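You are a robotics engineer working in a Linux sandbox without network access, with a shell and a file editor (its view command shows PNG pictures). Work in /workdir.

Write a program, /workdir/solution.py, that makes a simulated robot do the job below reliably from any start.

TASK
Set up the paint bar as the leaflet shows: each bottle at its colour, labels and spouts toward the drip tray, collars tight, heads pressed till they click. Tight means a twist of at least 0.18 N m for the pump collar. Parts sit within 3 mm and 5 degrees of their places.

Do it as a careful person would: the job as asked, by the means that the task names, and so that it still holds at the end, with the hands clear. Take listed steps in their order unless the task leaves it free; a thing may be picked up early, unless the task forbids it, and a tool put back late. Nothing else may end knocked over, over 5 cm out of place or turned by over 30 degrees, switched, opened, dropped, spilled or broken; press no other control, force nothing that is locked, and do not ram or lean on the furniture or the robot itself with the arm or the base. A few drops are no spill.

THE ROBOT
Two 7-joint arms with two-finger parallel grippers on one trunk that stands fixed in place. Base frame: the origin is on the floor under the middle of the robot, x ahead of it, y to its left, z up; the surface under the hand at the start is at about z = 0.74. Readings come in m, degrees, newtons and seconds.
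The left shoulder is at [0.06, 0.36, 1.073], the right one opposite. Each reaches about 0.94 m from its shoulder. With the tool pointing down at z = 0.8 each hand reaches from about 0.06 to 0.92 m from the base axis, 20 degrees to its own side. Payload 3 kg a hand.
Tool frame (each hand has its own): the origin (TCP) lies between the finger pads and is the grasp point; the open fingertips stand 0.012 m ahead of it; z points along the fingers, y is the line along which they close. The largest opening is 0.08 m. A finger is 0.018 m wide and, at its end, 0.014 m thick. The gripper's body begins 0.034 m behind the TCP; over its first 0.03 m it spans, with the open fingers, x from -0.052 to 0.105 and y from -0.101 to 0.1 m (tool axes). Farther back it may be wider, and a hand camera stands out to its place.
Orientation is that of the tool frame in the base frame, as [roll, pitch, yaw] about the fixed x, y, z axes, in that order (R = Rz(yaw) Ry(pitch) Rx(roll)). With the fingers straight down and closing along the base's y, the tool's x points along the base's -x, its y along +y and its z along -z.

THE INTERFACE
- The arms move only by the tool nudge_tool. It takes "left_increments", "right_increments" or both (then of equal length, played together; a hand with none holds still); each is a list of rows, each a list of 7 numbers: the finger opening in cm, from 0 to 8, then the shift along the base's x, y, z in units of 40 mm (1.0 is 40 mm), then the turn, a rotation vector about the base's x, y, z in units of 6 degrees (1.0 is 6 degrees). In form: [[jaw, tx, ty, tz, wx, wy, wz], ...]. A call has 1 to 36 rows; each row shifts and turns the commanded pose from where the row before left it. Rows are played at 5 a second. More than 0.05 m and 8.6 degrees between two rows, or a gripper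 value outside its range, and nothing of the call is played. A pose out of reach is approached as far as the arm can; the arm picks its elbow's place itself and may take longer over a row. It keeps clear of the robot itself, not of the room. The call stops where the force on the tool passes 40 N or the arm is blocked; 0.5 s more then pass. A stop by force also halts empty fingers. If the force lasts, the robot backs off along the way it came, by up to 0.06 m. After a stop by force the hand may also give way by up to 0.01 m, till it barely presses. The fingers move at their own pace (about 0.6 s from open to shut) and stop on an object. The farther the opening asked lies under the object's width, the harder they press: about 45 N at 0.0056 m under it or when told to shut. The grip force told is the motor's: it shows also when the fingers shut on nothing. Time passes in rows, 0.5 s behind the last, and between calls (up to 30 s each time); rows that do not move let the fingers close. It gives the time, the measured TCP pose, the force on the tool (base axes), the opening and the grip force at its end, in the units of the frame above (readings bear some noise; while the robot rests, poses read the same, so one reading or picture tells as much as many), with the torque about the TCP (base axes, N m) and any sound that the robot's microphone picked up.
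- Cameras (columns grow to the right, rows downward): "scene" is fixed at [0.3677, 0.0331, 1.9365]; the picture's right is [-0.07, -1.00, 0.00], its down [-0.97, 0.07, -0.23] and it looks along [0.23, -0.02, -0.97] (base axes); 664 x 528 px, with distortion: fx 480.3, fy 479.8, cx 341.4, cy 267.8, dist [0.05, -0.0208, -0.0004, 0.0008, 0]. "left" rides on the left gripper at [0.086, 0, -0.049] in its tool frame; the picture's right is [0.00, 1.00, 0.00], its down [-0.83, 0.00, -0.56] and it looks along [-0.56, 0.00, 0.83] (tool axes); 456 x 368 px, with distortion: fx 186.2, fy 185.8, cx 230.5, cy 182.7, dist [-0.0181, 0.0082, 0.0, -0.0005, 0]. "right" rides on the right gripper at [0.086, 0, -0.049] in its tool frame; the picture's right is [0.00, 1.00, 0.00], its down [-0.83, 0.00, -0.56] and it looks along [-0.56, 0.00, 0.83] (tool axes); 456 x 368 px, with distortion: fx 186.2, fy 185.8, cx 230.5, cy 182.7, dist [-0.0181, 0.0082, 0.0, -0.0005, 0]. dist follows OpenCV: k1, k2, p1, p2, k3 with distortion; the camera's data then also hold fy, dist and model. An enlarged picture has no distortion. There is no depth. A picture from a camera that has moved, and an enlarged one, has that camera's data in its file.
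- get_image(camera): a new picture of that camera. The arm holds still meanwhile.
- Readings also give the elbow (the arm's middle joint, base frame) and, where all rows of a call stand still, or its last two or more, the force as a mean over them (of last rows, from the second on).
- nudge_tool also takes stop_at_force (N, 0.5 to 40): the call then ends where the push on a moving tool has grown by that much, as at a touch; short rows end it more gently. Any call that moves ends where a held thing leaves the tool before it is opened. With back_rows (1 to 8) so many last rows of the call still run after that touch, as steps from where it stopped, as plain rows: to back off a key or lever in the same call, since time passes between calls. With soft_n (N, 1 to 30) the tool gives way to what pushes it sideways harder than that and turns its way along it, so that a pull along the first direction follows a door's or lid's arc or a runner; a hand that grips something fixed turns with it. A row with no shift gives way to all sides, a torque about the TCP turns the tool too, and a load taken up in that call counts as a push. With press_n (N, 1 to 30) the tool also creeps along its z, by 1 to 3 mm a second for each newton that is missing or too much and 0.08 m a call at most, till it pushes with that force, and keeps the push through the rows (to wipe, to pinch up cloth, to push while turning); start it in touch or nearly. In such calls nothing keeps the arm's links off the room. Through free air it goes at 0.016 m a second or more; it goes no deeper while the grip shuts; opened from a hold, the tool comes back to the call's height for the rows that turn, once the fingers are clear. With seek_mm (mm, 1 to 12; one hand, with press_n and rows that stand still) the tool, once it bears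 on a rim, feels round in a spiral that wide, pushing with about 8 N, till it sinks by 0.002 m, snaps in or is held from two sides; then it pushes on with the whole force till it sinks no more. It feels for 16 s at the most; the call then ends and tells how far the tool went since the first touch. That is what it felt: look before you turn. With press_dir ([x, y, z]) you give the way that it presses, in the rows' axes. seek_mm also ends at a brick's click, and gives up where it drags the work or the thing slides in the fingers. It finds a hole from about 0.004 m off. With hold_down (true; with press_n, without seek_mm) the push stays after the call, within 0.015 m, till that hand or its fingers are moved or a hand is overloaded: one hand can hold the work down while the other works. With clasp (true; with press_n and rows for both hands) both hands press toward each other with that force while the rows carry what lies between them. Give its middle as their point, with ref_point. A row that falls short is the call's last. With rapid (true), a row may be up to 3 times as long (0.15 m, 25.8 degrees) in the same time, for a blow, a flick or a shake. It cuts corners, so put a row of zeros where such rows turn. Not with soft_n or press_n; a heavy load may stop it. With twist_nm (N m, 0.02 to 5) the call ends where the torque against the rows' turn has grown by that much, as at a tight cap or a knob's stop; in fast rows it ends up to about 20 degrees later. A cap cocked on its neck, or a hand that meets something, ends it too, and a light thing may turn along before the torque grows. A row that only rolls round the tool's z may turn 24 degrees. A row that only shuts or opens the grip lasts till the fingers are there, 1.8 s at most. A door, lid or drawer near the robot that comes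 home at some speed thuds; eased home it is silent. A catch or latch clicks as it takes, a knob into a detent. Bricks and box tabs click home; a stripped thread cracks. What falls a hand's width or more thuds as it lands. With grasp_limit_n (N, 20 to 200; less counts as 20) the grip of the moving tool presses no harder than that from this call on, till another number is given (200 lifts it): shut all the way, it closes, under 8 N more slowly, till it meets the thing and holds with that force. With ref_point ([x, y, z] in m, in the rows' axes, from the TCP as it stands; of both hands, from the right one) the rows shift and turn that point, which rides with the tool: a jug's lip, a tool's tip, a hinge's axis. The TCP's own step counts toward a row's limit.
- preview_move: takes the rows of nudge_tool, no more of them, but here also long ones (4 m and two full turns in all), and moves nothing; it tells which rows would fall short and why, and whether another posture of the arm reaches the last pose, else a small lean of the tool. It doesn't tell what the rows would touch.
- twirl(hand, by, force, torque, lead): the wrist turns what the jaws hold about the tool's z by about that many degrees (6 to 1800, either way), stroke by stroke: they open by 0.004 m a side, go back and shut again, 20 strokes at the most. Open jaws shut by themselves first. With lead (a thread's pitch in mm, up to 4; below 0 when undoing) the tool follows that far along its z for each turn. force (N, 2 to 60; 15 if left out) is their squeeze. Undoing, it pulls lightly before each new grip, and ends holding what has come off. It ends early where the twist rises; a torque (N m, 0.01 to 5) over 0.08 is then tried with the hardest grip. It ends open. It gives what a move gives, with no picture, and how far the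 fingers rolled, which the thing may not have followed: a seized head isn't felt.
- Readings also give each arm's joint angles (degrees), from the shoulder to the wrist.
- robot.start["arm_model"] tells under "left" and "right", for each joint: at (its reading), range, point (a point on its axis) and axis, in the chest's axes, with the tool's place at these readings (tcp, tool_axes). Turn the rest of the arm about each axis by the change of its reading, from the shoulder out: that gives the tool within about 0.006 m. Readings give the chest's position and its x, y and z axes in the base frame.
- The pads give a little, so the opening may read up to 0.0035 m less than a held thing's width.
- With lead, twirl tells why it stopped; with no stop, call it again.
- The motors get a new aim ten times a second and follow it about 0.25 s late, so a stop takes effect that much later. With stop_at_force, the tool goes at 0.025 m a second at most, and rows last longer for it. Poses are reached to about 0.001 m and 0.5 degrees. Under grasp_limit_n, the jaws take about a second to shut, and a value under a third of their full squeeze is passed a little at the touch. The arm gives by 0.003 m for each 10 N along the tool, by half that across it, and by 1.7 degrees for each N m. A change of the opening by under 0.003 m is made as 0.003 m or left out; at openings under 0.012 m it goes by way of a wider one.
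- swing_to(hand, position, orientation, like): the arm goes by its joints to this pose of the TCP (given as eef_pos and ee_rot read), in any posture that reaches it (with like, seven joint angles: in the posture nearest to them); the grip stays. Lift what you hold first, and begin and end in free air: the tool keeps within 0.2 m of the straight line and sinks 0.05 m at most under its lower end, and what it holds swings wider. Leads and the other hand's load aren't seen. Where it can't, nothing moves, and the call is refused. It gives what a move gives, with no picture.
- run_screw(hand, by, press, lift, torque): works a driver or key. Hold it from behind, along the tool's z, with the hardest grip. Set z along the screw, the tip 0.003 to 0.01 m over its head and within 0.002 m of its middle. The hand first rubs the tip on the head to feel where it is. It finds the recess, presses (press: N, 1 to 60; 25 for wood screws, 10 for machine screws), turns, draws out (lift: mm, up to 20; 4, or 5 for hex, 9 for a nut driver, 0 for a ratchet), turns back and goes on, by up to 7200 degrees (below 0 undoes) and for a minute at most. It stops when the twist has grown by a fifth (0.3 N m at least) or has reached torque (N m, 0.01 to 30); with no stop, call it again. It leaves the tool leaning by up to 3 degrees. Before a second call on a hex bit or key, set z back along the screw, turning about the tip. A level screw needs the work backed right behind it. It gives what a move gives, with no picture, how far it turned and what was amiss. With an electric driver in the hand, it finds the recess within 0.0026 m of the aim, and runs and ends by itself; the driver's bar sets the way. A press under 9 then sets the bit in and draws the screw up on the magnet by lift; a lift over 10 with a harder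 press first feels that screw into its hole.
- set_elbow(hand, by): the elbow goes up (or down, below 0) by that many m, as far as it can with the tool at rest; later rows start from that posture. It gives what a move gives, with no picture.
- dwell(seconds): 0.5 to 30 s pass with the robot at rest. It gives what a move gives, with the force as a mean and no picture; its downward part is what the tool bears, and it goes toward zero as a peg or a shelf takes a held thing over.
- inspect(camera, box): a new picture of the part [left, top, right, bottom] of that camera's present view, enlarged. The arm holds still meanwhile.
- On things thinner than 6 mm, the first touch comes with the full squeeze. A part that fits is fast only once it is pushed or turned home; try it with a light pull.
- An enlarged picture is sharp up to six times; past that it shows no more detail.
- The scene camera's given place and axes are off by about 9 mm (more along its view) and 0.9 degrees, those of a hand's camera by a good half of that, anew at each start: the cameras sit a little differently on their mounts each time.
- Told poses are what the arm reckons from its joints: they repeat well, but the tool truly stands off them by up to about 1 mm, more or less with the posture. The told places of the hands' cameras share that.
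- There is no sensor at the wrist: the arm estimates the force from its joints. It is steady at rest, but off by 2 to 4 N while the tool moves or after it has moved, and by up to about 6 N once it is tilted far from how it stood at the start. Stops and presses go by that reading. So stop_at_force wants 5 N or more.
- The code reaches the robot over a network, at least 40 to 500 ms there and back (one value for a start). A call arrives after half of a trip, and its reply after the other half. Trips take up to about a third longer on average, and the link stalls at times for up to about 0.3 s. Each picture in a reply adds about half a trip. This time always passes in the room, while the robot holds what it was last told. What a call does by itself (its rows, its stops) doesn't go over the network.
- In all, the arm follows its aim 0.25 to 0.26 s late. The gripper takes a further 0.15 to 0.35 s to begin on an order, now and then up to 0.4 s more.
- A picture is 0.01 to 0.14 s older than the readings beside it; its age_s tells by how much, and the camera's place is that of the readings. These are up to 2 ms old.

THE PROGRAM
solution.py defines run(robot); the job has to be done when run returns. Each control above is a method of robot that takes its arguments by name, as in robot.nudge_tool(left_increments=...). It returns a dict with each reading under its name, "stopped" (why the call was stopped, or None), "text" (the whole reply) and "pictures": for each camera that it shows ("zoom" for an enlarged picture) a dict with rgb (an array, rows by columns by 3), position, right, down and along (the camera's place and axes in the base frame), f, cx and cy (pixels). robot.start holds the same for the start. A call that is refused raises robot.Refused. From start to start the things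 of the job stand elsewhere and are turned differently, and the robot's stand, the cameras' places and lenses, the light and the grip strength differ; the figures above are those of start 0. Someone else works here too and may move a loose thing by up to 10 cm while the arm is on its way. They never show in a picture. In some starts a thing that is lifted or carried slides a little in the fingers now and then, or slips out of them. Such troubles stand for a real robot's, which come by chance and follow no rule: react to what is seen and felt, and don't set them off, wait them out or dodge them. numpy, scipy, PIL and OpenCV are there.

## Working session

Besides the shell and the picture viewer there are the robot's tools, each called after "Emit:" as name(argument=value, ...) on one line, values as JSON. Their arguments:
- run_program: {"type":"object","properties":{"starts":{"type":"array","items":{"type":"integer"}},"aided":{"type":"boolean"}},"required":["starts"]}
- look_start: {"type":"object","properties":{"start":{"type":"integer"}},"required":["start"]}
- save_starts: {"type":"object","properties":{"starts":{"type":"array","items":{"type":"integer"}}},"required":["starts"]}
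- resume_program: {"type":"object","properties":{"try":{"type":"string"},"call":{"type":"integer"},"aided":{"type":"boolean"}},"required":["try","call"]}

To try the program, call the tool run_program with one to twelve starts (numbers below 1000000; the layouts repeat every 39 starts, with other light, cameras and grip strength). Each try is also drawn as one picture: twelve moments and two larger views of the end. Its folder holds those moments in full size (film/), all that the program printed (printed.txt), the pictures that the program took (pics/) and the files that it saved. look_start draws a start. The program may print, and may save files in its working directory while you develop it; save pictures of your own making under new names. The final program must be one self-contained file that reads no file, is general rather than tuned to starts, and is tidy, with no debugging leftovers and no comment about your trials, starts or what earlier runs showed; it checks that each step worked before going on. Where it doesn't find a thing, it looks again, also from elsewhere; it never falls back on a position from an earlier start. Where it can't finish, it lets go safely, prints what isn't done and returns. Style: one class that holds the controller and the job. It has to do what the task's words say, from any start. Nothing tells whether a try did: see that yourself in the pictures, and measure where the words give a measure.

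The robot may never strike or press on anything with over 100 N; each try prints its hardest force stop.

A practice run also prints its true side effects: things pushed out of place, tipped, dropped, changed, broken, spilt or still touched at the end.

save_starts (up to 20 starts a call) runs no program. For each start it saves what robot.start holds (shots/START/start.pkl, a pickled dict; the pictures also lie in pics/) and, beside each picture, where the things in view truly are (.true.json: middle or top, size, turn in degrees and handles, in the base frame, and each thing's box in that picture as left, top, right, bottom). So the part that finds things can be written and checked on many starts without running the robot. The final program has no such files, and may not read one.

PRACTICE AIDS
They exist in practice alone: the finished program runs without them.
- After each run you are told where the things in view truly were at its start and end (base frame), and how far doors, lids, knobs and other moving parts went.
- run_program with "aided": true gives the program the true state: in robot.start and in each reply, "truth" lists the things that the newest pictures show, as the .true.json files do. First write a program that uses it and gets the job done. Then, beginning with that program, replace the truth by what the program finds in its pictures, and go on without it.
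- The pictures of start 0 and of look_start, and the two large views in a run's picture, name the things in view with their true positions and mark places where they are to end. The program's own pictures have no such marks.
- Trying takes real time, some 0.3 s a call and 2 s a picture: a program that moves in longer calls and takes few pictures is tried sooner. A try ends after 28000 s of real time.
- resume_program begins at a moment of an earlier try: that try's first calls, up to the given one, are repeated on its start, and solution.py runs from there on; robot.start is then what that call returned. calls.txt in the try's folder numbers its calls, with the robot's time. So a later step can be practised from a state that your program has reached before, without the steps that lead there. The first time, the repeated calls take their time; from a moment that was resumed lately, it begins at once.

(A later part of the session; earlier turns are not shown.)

```bash
cd /workdir; sed -n 1,460p dev/p2_job.py
```

```text
# ---------------------------------------------------------------------------- grips and room

HANDS = {"left": 1, "right": -1}
ALL_ROUND = range(0, 360, 30)

# Where on a part the TCP goes, the headings and leans of the tool, the opening before, the width held
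# and how much less the grip is liked.
GRIPS = {
    "stand": [((0, 3.8, 34), (0, 180), (0, 15, 30, -15), 30, 10.7, 0)]
             + [((x, 30, 34), (90, 270), (0, 12), 44, 24, 0.5) for x in (-37, 37)],
    "tray": [((0, y, 20), (0, 180), (0, 15, 30), 18, 3, 0) for y in (-24.4, 24.4)]
            + [((x, 0, 20), (90, 270), (0, 15), 18, 3, 4) for x in (-106.4, 106.4)],
    "grate": [((x, 0, 23), (90, 270), (0, 15, 30), 36, 3.6, 0) for x in (-37, 37)]
             + [((x, 0, 28), (0, 180), (0, 15), 38, 24, 5) for x in (-37, 37)],
    "bottle": [((0, 0, 104), ALL_ROUND, (0, 15, 30), 50, 26.5, 0)],
    "barrel": [((0, 0, 17), ALL_ROUND, (0, 12, 24, 36), 36, 14, 0)],
    "collar": [((0, 0, 19), range(0, 360, 15), (0,), 52, 35, 0), ((0, 0, 17), range(0, 360, 15), (15, 30), 48, 35, 6)],
    "head": [((0, 0, 22), (90, 270), (0, 12, 24), 46, 27, 0),
             ((0, 0, 22), (65, 115, 245, 295), (0, 12, 24), 46, 27, 1)],
}
DRAG_GRIPS = ([((x, 34, 34), (90, 270), (0, 12), 40, 19, 0) for x in (-108.5, 108.5)]
              + [((x, y, 34), (0, 180), (0, 15, 30), 30, 10.7, 1) for x in POCKETS for y in (3.8, 64.6)])

# Where a fallen part is pinched, the lines along which the fingers may close, and the width held.
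RADIAL = [turn(z=angle)[:3, 0] for angle in range(0, 180, 15)]
PINCHES = {
    "tray": [((x, 0, 8), [Y], 52) for x in (-75, 75)] + [((x, y, 8), [UP], 16) for x in (-75, 75) for y in (-18, 18)],
    "grate": [((x, 0, 4.5), [Y], 42) for x in (-75, 75)]
             + [((x, y, 4.5), [UP], 9) for x in (-75, 75) for y in (-16, 16)],
    "bottle": [((0, 0, z), [X, Y], 48) for z in (44, 20, 68)]
              + [((0, 0, 44), [unit(X + Y), unit(X - Y)], 63), ((0, 0, 103), RADIAL, 26.5)],
    "barrel": [((0, 0, z), RADIAL, width) for z, width in ((-16, 17), (-52, 6), (-72, 6), (31, 8))],
    "collar": [((0, 0, 8), RADIAL, 35), ((0, 0, 8.5), [UP], 17)],
    "head": [((0, 0, 6), RADIAL, 15), ((0, 0, 2), [Y], 15), ((0, 0, 13.8), [UP], 27.6), ((0, -42, 20), [X, UP], 8),
             ((0, -58, 16), [X], 8)],
}
APPROACH = [shift(0, -30, -70), shift(0, 30, -70), shift(z=-30), np.eye(4)]
PECKS = [(0, 0, 0)] * 2 + [*ring(1.7, 0, 6)[0][0]] + [*ring(3.2, 0, 12)[0][0]]

# Shifts along a part's x and y, and turns, that work it off the rim of its recess.
RUBS = {"tray": [(3, 0, 0), (-3, 0, 0), (0, 0, 0), (0, 2, 0), (0, -2, 0)],
        "bottle": [(x, y, yaw) for yaw in (3, -3, 0) for x, y in ((1.5, 0), (0, 1.5), (-1.5, 0), (0, -1.5))]}


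def make_seat(base, pose, turns=(0,), entry=8.0, rest=0.0, leeway=5.0):
    """On what and where a part sits and how it may be turned; how far above that it enters and first
    rests, and how much higher a touch may come before it means that the part is caught."""
    return SimpleNamespace(base=base, pose=pose, turns=turns, entry=entry, rest=rest, leeway=leeway)


def aimed(point, heading, lean=0.0):
    """A tool pose with the fingers down, the camera looking along the heading and leaning that way."""
    return shift(*point) @ turn(z=heading) @ turn(y=-lean) @ np.diag([-1.0, 1.0, -1.0, 1.0])


def heading_of(tool):
    return np.degrees(np.arctan2(-tool[..., 1, 0] - tool[..., 0, 1], tool[..., 1, 1] - tool[..., 0, 0]))


def sampled(solids):
    """Points on the solids' edges, round sides and flat ends."""
    points = []
    for is_round, low, high in solids:
        if is_round:
            points += [ring(high[0], z, 12)[0][0] for z in np.linspace(low[2], high[2], int((high - low)[2] / 9) + 2)]
            points += [ring(high[0] / 2, z, 12)[0][0] for z in (low[2], high[2])]
            continue
        for gaps in ((6, 999, 999), (999, 6, 999), (999, 999, 12), (18, 18, 999)):
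            ticks = [np.linspace(a, b, int((b - a) / gap) + 2) for a, b, gap in zip(low, high, gaps)]
            points.append(np.array(list(itertools.product(*ticks))))
    return np.vstack(points)


@functools.lru_cache
def surface(kind):
    return sampled(SOLIDS[kind])


def middle_of(kind):
    return np.average([(low + high) / 2 for _, low, high in SOLIDS[kind]], 0,
                      [np.prod(high - low) for _, low, high in SOLIDS[kind]])


def extent_of(kind):
    return np.linalg.norm(surface(kind) - middle_of(kind), axis=1).max()


def resting(kind, attitude, place):
    """The pose of a part that rests in that attitude with its middle above the place."""
    foot = np.r_[carry(attitude, middle_of(kind))[:2], carry(attitude, surface(kind))[:, 2].min()]
    return shift(*(place - foot)) @ attitude


def tipped(kind, pose, angle):
    """The pose tipped by the angle to each of the part's four sides, about its middle."""
    middle = shift(*middle_of(kind))
    return [pose @ middle @ turn(*(angle * axis)) @ inverse(middle) for axis in (X, -X, Y, -Y)]


def gap_to(points, solids):
    """The least distance from the points to the solids."""
    least = 99.0
    for is_round, low, high in solids if len(points) else []:
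        outside = np.maximum(low - points, points - high)
        if is_round:
            outside[:, :2] = np.c_[np.hypot(points[:, 0], points[:, 1]) - high[0], -np.ones(len(points))]
        least = min(least, np.sqrt((np.maximum(outside, 0.0) ** 2).sum(1).min()))
    return least


def lowest(pose, solids):
    return carry(pose, np.vstack([corners(solid) for solid in solids]))[:, 2].min()


def room_for(tool, opening, obstacles):
    """How far the gripper's body and its fingers stay from the obstacle points and the table."""
    points = carry(inverse(tool), obstacles)
    points = points[(np.abs(points[:, :2]) < 140).all(1) & (points[:, 2] < 40)]
    solids = [(is_round, np.r_[low[:2], min(low[2], -100)], high) for is_round, low, high in gripper_solids(opening)]
    return [min(gap_to(points, group), lowest(tool, group) - TABLE) for group in (solids[:6], solids[6:])]


def make_grip(pose, opening, width, cost, least=None):
    """The tool's pose on a part, the opening before, and the width and the least width that it holds."""
    return SimpleNamespace(pose=pose, opening=opening, width=width, cost=cost, least=least or max(width - 4, 0.8))


def make_grips(kind, table=None):
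    grips = []
    for point, headings, leans, opening, width, cost in table or GRIPS[kind]:
        for heading, lean in itertools.product(headings, leans):
            rise = 12 * np.cos(np.radians(lean)) + 10.5 * abs(np.sin(np.radians(lean))) - 12
            grips.append(make_grip(aimed(point + rise * UP, heading, lean), opening, width, cost + abs(lean) / 12))
    return [grip for grip in grips if gap_to(carry(inverse(grip.pose), surface(kind)), gripper_solids(0)[:6]) > 2]


def make_pinches(kind, pose):
    """Grips from above on a part that lies anyhow, as deep as the surface under it allows."""
    pinches, floor = [], max(TABLE, carry(pose, surface(kind))[:, 2].min()) + 1
    for point, axes, width in PINCHES[kind]:
        opening = width + 14
        for axis, side, lean, spare in itertools.product(axes, (-1, 1), range(-36, 37, 12), (0, 3.5, 7)):
            closing, tool = side * pose[:3, :3] @ axis, np.eye(4)
            down = unit(closing * closing[2] - UP)
            tool[:3] = np.c_[np.cross(closing, down), closing, down, carry(pose, point)]
            back = spare + max(0, floor - lowest(tool @ turn(y=lean), gripper_solids(opening)[6:])) / max(-down[2], 0.1)
            held = inverse(pose) @ tool @ shift(z=-back) @ turn(y=lean)
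            if (abs(closing[2]) < 0.55 and back < 11
                    and gap_to(carry(inverse(held), surface(kind)), gripper_solids(width + 4)) > 1):
                cost = abs(lean) / 18 + 6 * abs(closing[2]) + back / 6 + spare / 4
                pinches.append(make_grip(held, opening, width, cost + np.linalg.norm(point - middle_of(kind)) / 40))
    return pinches


def make_grabs(kind, pose):
    """Grips from any side, for a part that can't be pinched squarely: it turns as the fingers shut."""
    grabs, points = [], carry(pose, surface(kind))
    floor = max(TABLE, points[:, 2].min()) + 1
    for (point, _, width), heading, lean, spare in itertools.product(PINCHES[kind], range(0, 360, 10),
                                                                     range(-48, 37, 12), (0, 5)):
        tool = aimed(carry(pose, point), heading, lean)
        tool = shift(z=spare + max(0, floor - lowest(tool, gripper_solids(0)[6:]))) @ tool
        x, y, z = carry(inverse(tool), points).T
        between = y[(np.abs(x) < 14) & (z < 14)]
        if np.any((np.abs(x) < 8) & (z < 7)) and np.ptp(between) < 68:
            span, held = np.ptp(between), inverse(pose) @ tool @ shift(y=(between.min() + between.max()) / 2)
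            if gap_to(carry(inverse(held), surface(kind)), gripper_solids(span + 10)) > 1:
                cost = 5 + abs(lean) / 18 + spare / 3 + abs(span - width) / 6
                grabs.append(make_grip(held, span + 10, span, cost, least=3))
    return grabs


def grips_beside(pinch, grips):
    """The grips that one hand can reach while the other holds the pinch; less liked where room is tight."""
    points = carry(pinch.pose, sampled(gripper_solids(pinch.width) + gripper_solids(pinch.opening)[6:]))
    gaps = [min(gap_to(carry(inverse(grip.pose @ stage), points), gripper_solids(grip.opening)) for stage in APPROACH)
            for grip in grips]
    return [SimpleNamespace(**{**vars(grip), "cost": grip.cost + (max(0, 20 - gap) / 6) ** 2})
            for grip, gap in zip(grips, gaps) if gap > 4]


# ---------------------------------------------------------------------------- the controller and the job

FLAT = (5, 5, 2, 0.05, 0.05, 5)
FREE = (5, 5, 4, 8, 8, 8)
SEEN, RECOGNISED, BEYOND_DOUBT = 0.5, 0.62, 1.45
NEARBY_YAWS = np.arange(-6, 7, 1.5)
PITCH, THREAD, TIGHT = 3.0, 900.0, 0.2
NATURAL_JOINTS = [-22, -20, 0, 135, 0, 65, -22]
PARKING = {hand: aimed((470, 530 * side, TABLE + 380), 0) for hand, side in HANDS.items()}


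class PaintBar:
    """Finds the parts with the hand cameras and puts them together in the leaflet's order."""

    def __init__(self, robot):
        self.robot, self.reading = robot, robot.start
        self.openings = dict.fromkeys(HANDS, 80.0)
        self.lenses = {hand: robot.start["pictures"][hand] for hand in HANDS}
        self.mounts = {hand: inverse(self.tool(hand)) @ self.told_camera(self.lenses[hand]) for hand in HANDS}
        self.slack = dict.fromkeys(HANDS, 6.0)
        chest = np.array(robot.start["chest position"])
        self.shoulders = {hand: 1000 * (chest + robot.start["arm_model"][hand]["point"][0]) for hand in HANDS}
        self.things = []
        self.stand, self.board, self.leaflet, self.tray, self.grate = (
            self.add(kind) for kind in ("stand", "board", "leaflet", "tray", "grate"))
        self.bottles = [self.add("bottle", paint) for paint in PAINTS]
        self.collars = [self.add("collar") for _ in PAINTS]
        self.barrels = [self.add("barrel", base=self.board, pose=shift(x, 92.5, 96)) for x in RACK_PLACES]
        self.heads = [self.add("head", base=self.board, pose=shift(x, 12.5, 20)) for x in RACK_PLACES]
        self.steps = [[self.tray], [self.grate], self.bottles, self.barrels, self.collars, self.heads]
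        self.parts = sum(self.steps, [])
        self.stand_place = np.eye(4)
        self.clicked = False

    # ------------------------------------------------------------------------ what is where

    def add(self, kind, paint=None, base=None, pose=None):
        """A thing's pose is counted from its base: another thing, a hand or, with none, the robot."""
        thing = SimpleNamespace(number=len(self.things), kind=kind, paint=paint, base=base, pose=pose,
                                name=f"{paint} {kind}" if paint else kind, seat=None, origin=None, shots=[], twists=[],
                                misses=[], lost=False, fell=False, fast=False, done=False)
        self.things.append(thing)
        return thing

    def frame(self, base):
        if base is None:
            return np.eye(4)
        return self.tool(base) if isinstance(base, str) else self.where(base)

    def where(self, thing):
        return self.frame(thing.base) @ thing.pose

    def set_where(self, thing, pose):
        thing.pose = inverse(self.frame(thing.base)) @ pose

    def rebase(self, thing, base):
        pose = self.where(thing)
        thing.base = base
        self.set_where(thing, pose)

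    def root(self, thing):
        return self.root(thing.base) if isinstance(thing.base, SimpleNamespace) else thing

    def held(self, hand):
        return next((thing for thing in self.things if thing.base == hand), None)

    def others(self, *left_out):
        """The things that have been found and are in no hand."""
        return [thing for thing in self.things if self.root(thing).pose is not None
                and self.root(thing).base is None and not any(thing is other for other in left_out)]

    def obstacles(self, *left_out):
        return np.vstack([carry(self.where(thing), surface(thing.kind)) for thing in self.others(*left_out)]
                         + [np.zeros((1, 3))])

    def safe_height(self):
        return 18 + max([TABLE + 136] + [carry(self.where(thing), surface(thing.kind))[:, 2].max()
                                         for thing in self.others(self.leaflet)])

    # ------------------------------------------------------------------------ moving the arms

    def tool(self, hand):
        pose = shift(*(1000 * np.array(self.reading[hand + "_eef_pos"])))
        pose[:3, :3] = Rotation.from_euler("xyz", self.reading[hand + "_ee_rot"], degrees=True).as_matrix()
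        return pose

    def width(self, hand):
        return 1000 * self.reading[hand + "_width"]

    def winding(self, hand):
        """How far the arm is twisted from its natural posture."""
        joints = self.reading[hand + "_joint angles"]
        return max(abs(joints[2]), abs(joints[4]) / 2)

    def posture(self, hand, tool):
        """The wrist's distance from the shoulder, the heading at the middle of its roll, and the roll."""
        arm, fingers = tool[..., :3, 3] - self.shoulders[hand], tool[..., :3, 2]
        flange = arm - 207 * fingers
        along = (flange * fingers).sum(-1)
        reach = np.hypot(along, np.linalg.norm(np.cross(flange, fingers), axis=-1) - 88)
        middle = np.degrees(np.arctan2(arm[..., 1], arm[..., 0])) - 45 * HANDS[hand]
        return reach, middle, wrap(heading_of(tool) - middle)

    def strain(self, hand, tool):
        """How awkward a tool pose is for the arm; infinite where it is out of reach."""
        reach, _, roll = self.posture(hand, tool)
        cost = (np.maximum(reach - 660, 0) / 22) ** 2 + (np.maximum(np.abs(roll) - 110, 0) / 25) ** 2
        return np.where((reach < 710) & (reach > 240) & (np.abs(roll) < 148) & (tool[..., 2, 2] < -0.6), cost, np.inf)

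    def route(self, hand, start, goal, pace, spin=8.0):
        """Poses from start to goal, turning the way that keeps the wrist within its range."""
        ends = []
        for pose in (start, goal):
            heading = sum(self.posture(hand, pose)[1:])
            ends.append(np.r_[pose[:3, 3], heading, rotvec(pose @ inverse(aimed((0, 0, 0), heading)))])
        if abs(ends[1][3] - ends[0][3]) > 330:
            ends[1][3] = ends[0][3] + wrap(ends[1][3] - ends[0][3])
        span = ends[1] - ends[0]
        count = np.ceil(max(np.linalg.norm(span[:3]) / pace, (abs(span[3]) + np.linalg.norm(span[4:])) / spin))
        return [shift(*value[:3]) @ turn(*value[4:]) @ aimed((0, 0, 0), value[3])
                for value in np.linspace(*ends, int(count) + 1)[1:]]

    def heed(self, hand, reply):
        """Takes in the reply to a move.  False if something stopped the hand."""
        self.reading, load = reply, self.held(hand)
        self.clicked |= "snap" in reply["text"] or "click" in reply["text"]
        if load and (self.width(hand) < 0.4 * load.width or "left the tool" in (reply["stopped"] or "")):
            self.rebase(load, None)
            load.lost = load.fell = load is not self.stand
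            raise RuntimeError(f"the {load.name} has slipped out of the fingers")
        return not reply["stopped"]

    def drive(self, hand, poses, opening=None, rest=1, **guard):
        """Leads the tool through the poses.  False if something stopped it."""
        if opening is not None:
            self.openings[hand] = opening
        steps = [difference(pose, before) for before, pose in zip([self.tool(hand)] + poses, poses)]
        rows = [[self.openings[hand] / 10] + (step / (40, 40, 40, 6, 6, 6)).tolist()
                for step in steps + [np.zeros(6)] * rest]
        return all(self.heed(hand, self.robot.nudge_tool(**{hand + "_increments": rows[first:first + 36]}, **guard))
                   for first in range(0, len(rows), 36))

    def swing(self, hand, goal):
        """Goes to the goal by the joints, in the most natural posture.  False if the arm finds no way."""
        angles = Rotation.from_matrix(goal[:3, :3]).as_euler("xyz", degrees=True)
        try:
            reply = self.robot.swing_to(hand=hand, position=(goal[:3, 3] / 1000).tolist(), orientation=angles.tolist(),
                                        like=NATURAL_JOINTS)
        except self.robot.Refused:
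            return False
        if not self.heed(hand, reply):
            raise RuntimeError("the arm was stopped in its swing")
        return True

    def move(self, hand, goal, pace, **options):
        return self.drive(hand, self.route(hand, self.tool(hand), goal, pace), **options)

    def rise(self, hand, height, pace=10):
        if not self.move(hand, self.within_reach(hand, shift(z=height) @ self.tool(hand)), pace):
            raise RuntimeError("the hand was stopped on its way up")

    def settle(self, hand, goal):
        """A short move in free air, corrected until the readings agree with the goal."""
        for gain in (1.0, 0.6, 0.6):
            miss = difference(goal, self.tool(hand))
            if np.linalg.norm(miss[:3]) < 0.5 and np.linalg.norm(miss[3:]) < 0.25:
                return
            if np.linalg.norm(miss[:3]) > 70 or np.linalg.norm(miss[3:]) > 25:
                break
            if not self.move(hand, nudged(self.tool(hand), gain * miss), 8, stop_at_force=15):
                raise RuntimeError("the hand was stopped above its goal")
        if np.linalg.norm(difference(goal, self.tool(hand))[:3]) > 2:
            raise RuntimeError("the arm falls short of its goal")

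    def lower(self, hand, goal, pace=3.0, force=7):
        """Goes to the goal gently.  True if it ended at a touch."""
        return not self.move(hand, goal, pace, stop_at_force=force)

    def set_jaws(self, hand, opening, squeeze=200):
        self.drive(hand, [], opening=opening, rest=3, grasp_limit_n=squeeze)

    def within_reach(self, hand, tool):
        inward = unit((self.shoulders[hand] - tool[:3, 3]) * (1, 1, 0))
        while self.posture(hand, tool)[0] > 712:
            tool = shift(*(2 * inward)) @ tool
        return tool

    def underside(self, hand, tool):
        """The height of the lowest point of the gripper and what it holds, even if that swings down."""
        load = self.held(hand)
        heights = [lowest(tool, gripper_solids(self.openings[hand]))]
        return min(heights + ([lowest(tool @ load.pose, SOLIDS[load.kind]), tool[2, 3] - load.swing] if load else []))

    def room_along(self, hand, poses):
        """How far the gripper and what it holds stay from all other things in each of the poses."""
        obstacles, load = self.obstacles(), self.held(hand)
        gaps = [min(room_for(pose, self.width(hand) if load else self.openings[hand], obstacles)) for pose in poses]
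        if load:
            return np.minimum(gaps, [gap_to(carry(inverse(pose @ load.pose), obstacles), SOLIDS[load.kind])
                                     for pose in poses])
        return np.array(gaps)

    def travel(self, hand, goal, opening=None, height=None):
        """Goes up, across above all things, and gently down to the goal."""
        if opening is not None:
            self.openings[hand] = opening
        start, pace = self.tool(hand), 25 if self.held(hand) else 40
        for extra in range(0, 181, 20):
            floor = (height or self.safe_height()) + extra
            up, over = (self.within_reach(hand, shift(z=max(0, floor - self.underside(hand, pose))) @ pose)
                        for pose in (start, goal))
            across = self.route(hand, up, over, pace)
            if np.all(self.room_along(hand, across[::2]) > 9):
                break
        if (not self.drive(hand, self.route(hand, start, up, pace) + across)
                or (over[2, 3] > goal[2, 3] and self.lower(hand, goal, 5, 25))):
            raise RuntimeError("the hand was stopped on its way")
        if self.winding(hand) > 25:
            self.heed(hand, self.robot.set_elbow(hand=hand, by=0.3))

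    def park(self, hand):
        if np.linalg.norm(self.tool(hand)[:3, 3] - PARKING[hand][:3, 3]) > 20:
            self.travel(hand, PARKING[hand])
        if self.winding(hand) > 25:
            self.swing(hand, PARKING[hand])

    def nearest_hand(self, thing):
        return min(HANDS, key=lambda hand: np.linalg.norm(self.where(thing)[:3, 3] - self.shoulders[hand]))

    def use(self, hand):
        """Gets the other hand out of the way, and unwinds this arm if it needs it."""
        for other in HANDS:
            if other != hand or self.winding(hand) > 75:
                self.park(other)

    # ------------------------------------------------------------------------ looking

    @staticmethod
    def told_camera(picture):
        pose = shift(*(1000 * np.array(picture["position"])))
        pose[:3, :3] = Rotation.from_matrix(np.c_[picture["right"], picture["down"], picture["along"]]).as_matrix()
        return pose

    def camera(self, shot):
        return shot.tool @ self.mounts[shot.hand]

    def shoot(self, hand, things=(), margin=14.0):
        """A picture from where the hand is: enlarged round the things, or whole."""
        if things:
            lens = self.lenses[hand]
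            size = np.array(lens["rgb"].shape[1::-1])
            points = carry(inverse(self.tool(hand) @ self.mounts[hand]),
                           np.vstack([carry(self.where(thing), surface(thing.kind)) for thing in things]))
            depth = np.maximum(points[:, 2:], 40.0)
            low, high = (np.clip((lens["cx"], lens["cy"]) + lens["f"] * bound((points[:, :2] + pad) / depth, axis=0),
                                 0, size) for bound, pad in ((np.min, -margin), (np.max, margin)))
            half = max(((high - low) / size).max(), 1 / 6) * size / 2
            middle = np.clip((low + high) / 2, half, size - half)
            window = np.rint(np.r_[middle - half, middle + half]).astype(int)
            reply = self.robot.inspect(camera=hand, box=window.tolist())
        else:
            reply = self.robot.get_image(camera=hand)
        self.reading = {**self.reading, **reply}
        shot = make_shot(reply["pictures"]["zoom" if things else hand], hand, self.tool(hand), self.width(hand),
                         self.mounts[hand], self.slack[hand])
        shot.loads = [(load, self.where(load)) for load in map(self.held, HANDS) if load]
        shot.grippers = [(self.tool(other), gripper_solids(self.width(other))) for other in HANDS
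                         if other != hand and self.held(other)]
        return shot

    def views(self, thing, shots):
        """Each shot with its camera and the solids that may hide the thing in it."""
        near = [(other, self.where(other)) for other in self.others(thing, self.leaflet)
                if np.linalg.norm(self.where(other)[:2, 3] - self.where(thing)[:2, 3]) < 280]
        return [(shot, self.camera(shot), shot.grippers
                 + [(pose, SOLIDS[other.kind]) for other, pose in near + shot.loads if other is not thing])
                for shot in shots]
```

```bash
cd /workdir; sed -n 460,900p dev/p2_job.py
```

```text
                for shot in shots]

    def vantages(self, hand, thing, count, slant=22, sideways=(0,), liked=None):
        """Tool poses from which the camera sees the thing well, from differing sides."""
        points = carry(self.where(thing), surface(thing.kind))
        points = points[points[:, 2] > points[:, 2].max() - 60]
        middle = (points.min(0) + points.max(0)) / 2
        radius = np.linalg.norm(points - middle, axis=1).max()
        points = points[::len(points) // 40 + 1]
        blockers = [(inverse(self.where(other)), SOLIDS[other.kind]) for other in self.others(thing, self.leaflet)
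                    if np.linalg.norm(self.where(other)[:2, 3] - middle[:2]) < 230]
        floor, sheet, options = self.safe_height() + 2, carry(self.where(self.leaflet), surface("leaflet")), []
        mount, roll = self.mounts[hand], self.posture(hand, self.tool(hand))[2]
        for heading, lean, aside in itertools.product(range(0, 360, 20), (0, 15, 30), sideways):
            ray = aimed((0, 0, 0), heading, slant + lean)[:3, 2]
            tool = aimed((0, 0, 0), heading, lean)
            tool[:3, 3] = middle - max(150, 2 * radius) * ray + aside * tool[:3, 1] - carry(tool, mount[:3, 3])
            tool = shift(*(-ray * max(0, floor - self.underside(hand, tool)) / -ray[2])) @ tool
            cost = float(self.strain(hand, tool)) + lean / 10
            if np.isfinite(cost) and min(room_for(tool, 80, sheet)) > 25:
                eye = (tool @ mount)[:3, 3]
                blocked = np.any([hidden(carry(back, points), carry(back, eye), solids) for back, solids in blockers]
                                 + [np.zeros(len(points), bool)], axis=0)
                cost += 10 * blocked.mean() + abs(self.posture(hand, tool)[2] - roll) / 150
                cost += 0 if liked is None else abs(wrap(heading - liked)) / 15
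                options.append((cost, heading, aside, tool))
        if not options:
            raise RuntimeError(f"the {hand} camera can't get a view of the {thing.name}")
        chosen, apart = [], min(90, 300 / count)
        for number in range(count):
            aside = sideways[number % len(sideways)]
            chosen.append(min(options, key=lambda option: option[0] + 9 * (option[2] != aside)
                              + sum(8 * max(0, 1 - abs(wrap(option[1] - other[1])) / apart) for other in chosen)))
        return sorted((option[3] for option in chosen), key=lambda tool: self.posture(hand, tool)[2])

    def look_at(self, hand, thing, count, margin=14.0, **wishes):
        self.use(hand)
        shots = []
        for tool in self.vantages(hand, thing, count, **wishes):
            self.travel(hand, tool, opening=None if self.held(hand) else 80)
            shots.append(self.shoot(hand, [thing], margin))
        return shots

    def rests(self, thing, views, radius):
        """For each way in which a loose part may lie near its place, the pose that meets most edges."""
        middle = carry(self.where(thing), middle_of(thing.kind))
        heights = {TABLE}
        for other in self.others(thing, self.leaflet):
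            below = carry(inverse(self.where(other)), middle)[:2]
            heights |= {round(self.where(other)[2, 3] + high[2]) for is_round, low, high in SOLIDS[other.kind]
                        if np.all((low[:2] - 20 < below) & (below < high[:2] + 20)) and not is_round}
        yaws = np.arange(0, 360, 300 / extent_of(thing.kind))
        return [search_edges(thing.kind, [resting(thing.kind, turn(z=yaw) @ attitude, (*middle[:2], z))
                                          for yaw in yaws for z in heights], views, radius)
                for attitude in RESTS[thing.kind]]

    def paints_at(self, points, shots):
        """How much the shots show of each paint at the points."""
        evidence = np.zeros(len(PAINTS))
        for shot in shots:
            shares = colour_shares(shot, self.camera(shot))
            pixels = project(shot, carry(inverse(self.camera(shot)), points))[None]
            evidence += [sample(shares[paint], pixels).mean() for paint in PAINTS]
        return evidence

    def likelihood(self, thing, found, shots):
        """How well a loose part's pose is borne out; 0 inside what it rests on, or where another part is."""
        def sunk_into(other):
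            core = [(False, low + (4, 4, 4 if low[2] > 3 else -50), high - 4) for _, low, high in SOLIDS[other.kind]]
            return not gap_to(carry(inverse(self.where(other)), points), core)

        points, middle = carry(found.pose, surface(thing.kind)), carry(found.pose, middle_of(thing.kind))
        grounds = [self.stand, self.board] + [self.grate] * (self.grate.done and thing is not self.grate)
        taken = any(np.linalg.norm((carry(self.where(other), middle_of(other.kind)) - middle)[:2]) < 15
                    for other in self.others(thing, self.stand, self.board)
                    if (other.base is None or other.kind == thing.kind) and not other.lost)
        if taken or points[:, 2].min() < TABLE - 7 or any(map(sunk_into, grounds)):
            return 0.0
        body = carry(found.pose, ring(16, 36, 8)[0][0])
        if thing.paint and self.paints_at(body, shots)[PAINTS.index(thing.paint)] < 0.5:
            return 0.0
        return found.share + found.weakest - tilt_of(found.pose) / (450 if thing.kind == "tray" else 1200)

    def fit(self, thing, shots, radius, yaws=(0,), needed=SEEN):
        """Looks for the thing's outline within radius of where it should be, and takes what it finds.

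        Returns how well it matches, or 0 if it isn't there.
        """
        def merit(found):
            return self.likelihood(thing, found, shots) if anyhow else found.share

        views, pose = self.views(thing, shots), self.where(thing)
        anyhow = thing.base is None and (thing.fell or thing.kind == "collar")
        spread, windows, plane = FLAT, (5, 4, 3, 2, 2), (X, Y)
        if anyhow or thing.base in tuple(HANDS):
            spread, windows, plane = FREE, (8, 6) + windows, shots[-1].tool[:3, :2].T
        elif thing.base is None:
            spread, pose = (5, 5, 0.3, 0.05, 0.05, 5), shift(z=TABLE - pose[2, 3]) @ pose
        elif thing.kind in ("barrel", "head"):
            spread = (5, 5, 2 if thing.kind == "head" and thing.base is not self.board else 0.4, 1, 1, 5)
        starts = [pose]
        if thing.base and thing.kind in ("tray", "grate") and spread is FLAT:
            level = self.goal(thing.seat, min(thing.seat.turns, key=lambda yaw: self.turned(thing, yaw)))
            spread, high = (1.5, 1.5, 0.3, 0.1, 0.1, 0.7), thing.seat.entry
            starts = [level @ shift(2 * end, 0, abs(end) * high / 2) @ turn(y=-0.27 * end * high) for end in (0, -1, 1)]
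        elif radius and anyhow:
            starts += self.rests(thing, views, radius)
        elif radius:
            slides = 2 * radius * np.arange(-3, 4) if thing.kind in ("tray", "grate") and not thing.base else (0,)
            poses = [spun(pose @ shift(x), yaw) for x in slides for yaw in yaws]
            rough = search_edges(thing.kind, poses, views, radius, plane)
            starts += [rough, search_edges(thing.kind, [spun(rough, yaw / 4) for yaw in yaws], views, 4, plane)]
        fits = [fit_edges(thing.kind, start, views, spread, windows) for start in starts]
        if anyhow and thing.kind == "tray":
            fits += [fit_edges("tray", found.pose @ shift(z=16) @ turn(x=180), views, spread, (2, 2)) for found in fits]
        found = max(fits, key=merit)
        for angle in (25, 15, 8):
            if anyhow and radius and 0 < merit(found) < BEYOND_DOUBT:
                found = max([found] + [fit_edges(thing.kind, start, views, spread, windows)
                                       for start in tipped(thing.kind, found.pose, angle)], key=merit)
        if found.share < needed or found.weakest < needed - 0.1 or not merit(found):
            return 0.0
        self.set_where(thing, found.pose)
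        thing.shots = shots
        return found.share + found.weakest

    def measure(self, hand, thing, radius=12, needed=SEEN, **wishes):
        """Finds the thing near where it should be, in new pictures if it lay off their middle."""
        yaws = {"barrel": (0,), "collar": (0,), "head": range(-180, 180, 4)}.get(thing.kind, NEARBY_YAWS)
        for _ in range(3):
            before = self.where(thing)
            if not self.fit(thing, self.look_at(hand, thing, 3 if thing.fell else 2, **wishes), radius, yaws, needed):
                break
            if np.linalg.norm((self.where(thing) - before) @ [*middle_of(thing.kind), 1]) < 12:
                return True
        return False

    def locate(self, hand, thing):
        """Measures the thing from close by, looking over the whole table again if it isn't there."""
        for _ in range(2):
            if self.measure(hand, thing):
                return
            self.survey()
        if not self.measure(hand, thing, 16, slant=32):
            raise RuntimeError(f"the {thing.name} can't be found")

    def still_there(self, hand, thing):
        """Takes one more picture of the thing.  False if that shows it gone; else it adds to the measure."""
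        shot, before = self.shoot(hand, [thing], 8), self.where(thing)
        for windows in ((3, 2), (8, 6, 4, 3, 2)):
            found = fit_edges(thing.kind, before, self.views(thing, [shot]), (1, 1, 0.3, 0.3, 0.3, 1), windows)
            if found.share > SEEN and found.weakest > UNSURE - 0.05:
                self.fit(thing, thing.shots + [shot], 0)
                return True
        return found.share == 0 and found.weakest == UNSURE

    def survey(self, refine=True, without=None):
        """Looks over the whole table with both cameras and finds all that lies loose on it."""
        shots = []
        for hand, side in HANDS.items():
            if self.held(hand) is None:
                self.use(hand)
                for x, y, heading in ((470, 420, 0), (470, 100, 0), (700, 100, 80), (700, 440, -80)):
                    self.travel(hand, aimed((x, side * y, TABLE + 370), side * heading), opening=80)
                    shots.append(self.shoot(hand))
                self.park(hand)
        for shot in shots:
            shot.shares = colour_shares(shot, self.camera(shot))
        loose = [thing for thing in self.things if thing.base is None and thing is not without
                 and (thing.pose is None or thing.kind == "collar" or not self.fit(thing, shots, 8))]
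        for sort in dict.fromkeys((thing.kind, thing.paint) for thing in loose):
            alike = [thing for thing in loose if (thing.kind, thing.paint) == sort]
            for thing, pose in zip(alike, self.spots(alike[0], shots, 0.35)):
                thing.pose = pose
        for thing in loose:
            if thing.pose is None:
                raise RuntimeError(f"the {thing.name} is nowhere to be seen")
        if refine:
            self.refine(shots)
        return shots

    def spots(self, thing, shots, least, near=None):
        """Upright poses at the best matches of the thing's colours; near is where it is likeliest."""
        yaws = {"tray": range(0, 180, 4), "grate": range(0, 180, 4), "stand": range(0, 360, 6),
                "board": range(0, 360, 6), "leaflet": range(0, 360, 6)}.get(thing.kind, (0,))
        score, places, best_yaws = find_pattern(colour_pattern(thing.kind, thing.paint), shots,
                                                list(map(self.camera, shots)), ((240, 1020), (-640, 680)), yaws)
        if near is not None:
            score *= 0.5 + 0.5 * np.exp(-np.linalg.norm(places - near[:2], axis=2) / 250)
        while score.max() > least:
            peak = np.unravel_index(score.argmax(), score.shape)
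            yield shift(*places[peak], TABLE) @ turn(z=best_yaws[peak])
            score[np.linalg.norm(places - places[peak], axis=2) < max(32, 0.6 * extent_of(thing.kind))] = -1

    def hunt(self, thing):
        """Finds a part that has fallen or been moved: on a seat close by, else wherever its colours show."""
        last, kept = self.where(thing), (thing.base, thing.pose)
        places = [kept] if thing.base else []
        for seat in (thing.origin, thing.seat) if thing.kind in ("barrel", "collar", "head") else ():
            if (seat and seat.base and seat.base is not thing.base
                    and (seat.base is self.board or np.linalg.norm((self.goal(seat) - last)[:2, 3]) < 30)):
                places.append((seat.base, shift(z=seat.rest) @ seat.pose))
        thing.base = thing.pose = None
        try:
            shots = self.survey(without=thing)
            for thing.base, thing.pose in places:
                if self.measure(self.nearest_hand(thing), thing, needed=RECOGNISED):
                    return
            for shot in shots:
                clear = np.ones(shot.free.shape, np.uint8)
                for other in self.others(thing, self.stand, self.board, self.tray, self.grate):
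                    blot(clear, shot, inverse(self.camera(shot)) @ self.where(other), SOLIDS[other.kind], 3)
                shot.shares = {name: share * clear for name, share in shot.shares.items()}
            thing.base, thing.fell = None, True
            likely = [*itertools.islice(self.spots(thing, shots, 0.12, last[:3, 3]), 5), last]
            on_stand = [self.where(self.stand) @ shift(x, y) for y in (RECESS_Y, 15) for x in (-84, -28, 28, 84)]
            if not (self.search_at(thing, likely) or self.search_at(thing, on_stand)):
                raise RuntimeError(f"the {thing.name} can't be found")
        except RuntimeError:
            thing.base, thing.pose = kept
            raise

    def search_at(self, thing, spots):
        """Looks closely at spots where a part may lie, and takes the best sighting.  False if there is none."""
        extent, sightings = extent_of(thing.kind), []
        for spot in spots:
            thing.pose = resting(thing.kind, RESTS[thing.kind][-1], (*spot[:2, 3], TABLE))
            close = self.look_at(self.nearest_hand(thing), thing, 3, 15 + 0.6 * extent, slant=28)
            sightings.append((self.fit(thing, close, 18 + extent / 8, needed=RECOGNISED), thing.pose))
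            if sightings[-1][0] > BEYOND_DOUBT:
                break
        match, thing.pose = max(sightings, key=lambda sighting: sighting[0])
        return match > 0

    def refine(self, shots):
        for thing in self.things:
            if thing.base is None and thing.pose is not None and thing.kind != "collar":
                yaws = range(0, 90, 6) if thing.kind == "bottle" else NEARBY_YAWS
                self.fit(thing, shots, 70 if thing is self.leaflet else 16, yaws)

    def calibrate(self, hand):
        """Finds how the camera sits on the hand, from views of the stand from many sides."""
        shots = self.look_at(hand, self.stand, 6, margin=25, sideways=(-60, 60))
        views, pose = self.views(self.stand, shots), self.where(self.stand)
        pose[2, 3] = TABLE
        pose = search_edges("stand", [spun(pose, yaw) for yaw in NEARBY_YAWS], views, 16)
        found = fit_edges("stand", pose, views, (20, 20, 0.01, 0.01, 0.01, 5),
                          (16, 14, 12, 10, 8, 6, 5, 4, 3, 2, 2), [6, 6, 6, 0.7, 0.7, 0.7])
        if found.weakest < 0.6:
            raise RuntimeError("the stand isn't where it was seen")
        self.stand.pose, self.mounts[hand], self.slack[hand] = found.pose, self.mounts[hand] @ found.mount, 1.5
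        return shots

    def read_strips(self, shots):
        """Where the pocket of each colour is."""
        strips = [carry(self.where(self.stand), line((x - 18, 3, 42), (x + 18, 3, 42), 9)[0]) for x in POCKETS]
        evidence = np.transpose([self.paints_at(strip, shots) for strip in strips])
        order = max(itertools.permutations(range(3)), key=lambda order: evidence[range(3), order].sum())
        if evidence[range(3), order].min() < 1:
            raise RuntimeError("the colours on the stand can't be read")
        return [POCKETS[column] for column in order]

    def label_turn(self, bottle, shots):
        """By how much the bottle's frame must be turned for its front to be the label; None if not seen yet.

        The label is told by its print: the other faces are smooth.
        """
        area = np.array(list(itertools.product(range(-12, 13, 3), [-24.3], range(46, 77, 3))))
        details = {}
        for quarter, (shot, camera, blockers) in itertools.product(range(0, 360, 90), self.views(bottle, shots)):
            face = self.where(bottle) @ turn(z=quarter)
            points, eye = carry(face, area), camera[:3, 3]
            pixels = project(shot, carry(inverse(camera), points))[None]
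            seen = sample(shot.free, pixels)[0] > 0.99
            for place, solids in blockers:
                seen &= ~hidden(carry(inverse(place), points), carry(inverse(place), eye), solids, -2)
            whiteness = np.where(seen, np.log(sample(shot.image, pixels)[0].min(1) + 60), np.nan)
            bends = np.abs(np.diff(whiteness.reshape(9, -1), 2))
            if unit(eye - points.mean(0)) @ face[:3, 1] < -0.2 and np.isfinite(bends).sum() > 30:
                details.setdefault(quarter, []).append(np.nanmean(bends))
        labels = [quarter for quarter, values in details.items() if np.median(values) > 0.085]
        labels = labels or [quarter for quarter in range(0, 360, 90) if quarter not in details]
        return labels[0] if len(labels) == 1 else None

    def find_label(self, hand, bottle):
        """Turns the bottle's frame so that its front is the label.  False if that can't be made out."""
        shots = list(bottle.shots)
        for count in (0, 3, 5):
            shots += self.look_at(hand, bottle, count, slant=40) if count else []
            quarter = self.label_turn(bottle, shots)
            if quarter is not None:
                bottle.pose = bottle.pose @ turn(z=quarter)
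                return True
        return False

    # ------------------------------------------------------------------------ planning

    def assign_seats(self, pockets):
        self.tray.seat = make_seat(self.stand, shift(0, RECESS_Y, 10), (0, 180), 6, leeway=4)
        self.grate.seat = make_seat(self.tray, shift(z=3), (0, 180), 13, leeway=7)
        for x, bottle, barrel, collar, head in zip(pockets, self.bottles, self.barrels, self.collars, self.heads):
            bottle.seat = make_seat(self.stand, shift(x, POCKET_Y, 12), (0,), 30, leeway=15)
            barrel.seat = make_seat(bottle, shift(z=112), ALL_ROUND, 85, leeway=15)
            collar.seat = make_seat(barrel, shift(z=-12), ALL_ROUND, 52, 7.5)
            head.seat = make_seat(barrel, shift(z=27.5), (0,), 12.5, 9)

    def goal(self, seat, yaw=0.0):
        """Where a part is to end: upright, and turned like the stand (the grate like its tray)."""
        if seat.base in (None, self.board):
            return self.frame(seat.base) @ seat.pose
        like = self.tray if seat.base is self.tray else self.stand
        return shift(*(self.where(seat.base) @ seat.pose)[:3, 3]) @ turn(z=yaw_of(self.where(like)) + yaw)

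    def turned(self, thing, yaw):
        """By how much the thing is turned from its goal."""
        return abs(wrap(yaw_of(self.where(thing)) - yaw_of(self.goal(thing.seat, yaw))))

    def plans(self, thing, seat, hands=HANDS, grips=None, handed=False):
        """Hands, grips and final turns with which the thing can be taken and put on its seat, handy ones first.

        A thing that is handed over needn't be reached where it lies.
        """
        grips = grips or make_grips(thing.kind)
        holds = np.array([grip.pose for grip in grips])
        goals = np.array([shift(z=seat.rest) @ self.goal(seat, yaw) for yaw in seat.turns])
        picks, places = self.where(thing) @ holds, goals[None] @ holds[:, None]
        lifted, hovering = shift(z=self.lift_for(thing)) @ picks, shift(z=seat.entry - seat.rest + 20) @ places
        options = []
        for hand in hands:
            costs = np.maximum(self.strain(hand, places), self.strain(hand, hovering))
            costs += np.array([grip.cost for grip in grips])[:, None]
            if not handed:
                costs += np.maximum(self.strain(hand, picks), self.strain(hand, lifted))[:, None]
                costs += np.abs(self.posture(hand, picks)[2][:, None] - self.posture(hand, places)[2]) / 200
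            options += [(costs[index], hand, index) for index in zip(*np.nonzero(np.isfinite(costs)))]
        obstacles = self.obstacles(thing)

        @functools.lru_cache(None)
        def crowding(number, place=None):
            if handed and place is None:
                return 0.0
            tool, opening = picks[number] if place is None else places[number, place], grips[number].opening
            stages = [(0, opening), (30, opening)] + [(0, opening / 2), (0, 0)] * (place is None and thing.base is None)
            body, fingers = np.min([room_for(shift(z=z) @ tool, wide, obstacles) for z, wide in stages], axis=0)
            if body <= 4 or fingers <= 0.5:
                return np.inf
            failed = sum(np.all(np.abs(difference(tool, miss)) < (8, 8, 8, 25, 25, 25)) for miss in thing.misses)
            return (max(0, 22 - body) / 7) ** 2 + (max(0, 5 - fingers) / 3) ** 2 + 8 * failed

        for cost, hand, (number, place) in sorted(options):
            if np.isfinite(crowding(number)) and np.isfinite(crowding(number, place)):
                yield SimpleNamespace(cost=cost + crowding(number) + crowding(number, place), hand=hand,
                                      grip=grips[number], yaw=seat.turns[place])

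    def plan(self, thing, seat, *options, among=13, **more):
        """The best of the first plans, or None."""
        plans = itertools.islice(self.plans(thing, seat, *options, **more), among)
        return min(plans, key=lambda plan: plan.cost, default=None)

    def plan_pass(self, thing, seat):
        """The plans of the hand that picks a fallen thing up and of the hand that takes it from there.

        The second is None if the thing had better be laid down elsewhere first; both if it can't be taken.
        """
        lying, grips = make_seat(None, self.where(thing)), make_grips(thing.kind)
        pinches = make_pinches(thing.kind, lying.pose)
        grab = self.plan(thing, lying, grips=pinches + make_grabs(thing.kind, lying.pose), among=300)
        best = grab.cost + 25 if grab else np.inf, grab, None
        firsts = itertools.islice(self.plans(thing, lying, grips=pinches) if pinches else [], 300)
        for number, first in enumerate(sorted(firsts, key=lambda plan: plan.cost)):
            if first.cost > best[0] or number > (40 if best[2] else 120):
                break
            beside, takers = grips_beside(first.grip, grips), [hand for hand in HANDS if hand != first.hand]
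            second = self.plan(thing, seat, takers, beside, handed=True) if beside else None
            if second and first.cost + second.cost < best[0]:
                best = first.cost + second.cost, first, second
        return best[1:]

    @staticmethod
    def lift_for(thing):
        return 105 if thing.kind == "barrel" else 36

    def trouble_at(self, place):
        """How awkward the whole job would be with the stand at that place."""
        kept = [(thing.base, thing.pose) for thing in self.things]
        self.stand.pose, total = place, 0.0
        for thing in self.parts:
            if not thing.done:
                plan = self.plan(thing, thing.seat)
                total += plan.cost if plan else 60
                thing.base, thing.pose = thing.seat.base, thing.seat.pose
        for thing, (base, pose) in zip(self.things, kept):
            thing.base, thing.pose = base, pose
        return total

    def stand_gaps(self, places):
        """How far the stand would stay from all other things at each of the places."""
        obstacles = self.obstacles(*(thing for thing in self.things if self.root(thing) is self.stand))
        obstacles = np.unique(np.rint(obstacles[:, :2] / 6) * 6, axis=0)
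        gaps = (np.maximum(np.abs((obstacles - place[:2, 3]) @ place[:2, :2]) - (118, 70), 0) for place in places)
        return [np.sqrt((gap ** 2).sum(1).min()) for gap in gaps]

    def stand_places(self):
        """Free places for the stand that both arms reach, the likeliest first."""
        start, tools = self.where(self.stand), np.array([aimed((x, POCKET_Y, 190), 0) for x in POCKETS])
        places = [shift(x, y, TABLE) @ turn(z=yaw_of(start) + yaw)
                  for x, y, yaw in itertools.product(range(440, 781, 20), range(-200, 201, 20), range(-90, 91, 15))]
        ranked = []
        halfway = [nudged(start, difference(place, start) / 2) for place in places]
        for place, gap, passage in zip(places, self.stand_gaps(places), self.stand_gaps(halfway)):
            reach, step = max(self.posture(hand, place @ tools)[0].max() for hand in HANDS), difference(place, start)
            if reach < 700 and gap > 12:
                effort = np.linalg.norm(step[:2]) / 60 + abs(step[5]) / 25 + 5 * (passage < 10)
                ranked.append((effort + (max(0, reach - 650) / 12) ** 2 + (max(0, 60 - gap) / 12) ** 2, effort, place))
        chosen, alike = [], (45, 45, 1, 1, 1, 25)
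        for _, effort, place in sorted(ranked, key=lambda item: item[0]):
            if len(chosen) < 5 and all(np.any(np.abs(difference(place, other)) > alike) for _, other in chosen):
                chosen.append((effort, place))
        return chosen

    # ------------------------------------------------------------------------ taking and putting

    def close_on(self, thing, plan, offset):
        """Goes in to the grip from that offset and shuts the fingers."""
        hand, grip = plan.hand, plan.grip
        target = self.where(thing) @ grip.pose
        self.settle(hand, shift(*offset) @ target)
        if self.lower(hand, target, 5) and (self.tool(hand) - target)[:3, 3] @ unit(offset) > 2:
            raise RuntimeError(f"the fingers met something on their way to the {thing.name}")
        self.settle(hand, target)
        self.set_jaws(hand, 0)
        if not grip.least < self.width(hand) < grip.width + 2.5:
            raise RuntimeError(f"the fingers missed the {thing.name}")
        self.rebase(thing, hand)
        thing.width, thing.as_taken, thing.swing = min(self.width(hand), grip.least + 4), thing.pose, 0.0

    def take(self, thing, plan):
        """Looks once more from above the grip, at a tray from nearer its end if there is room, and takes the thing."""
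        target = self.where(thing) @ plan.grip.pose
        up = unit(UP - target[:3, 1] * target[2, 1])
        clear = carry(self.where(thing), surface(thing.kind))[:, 2].max() - target[2, 3] + 18
```

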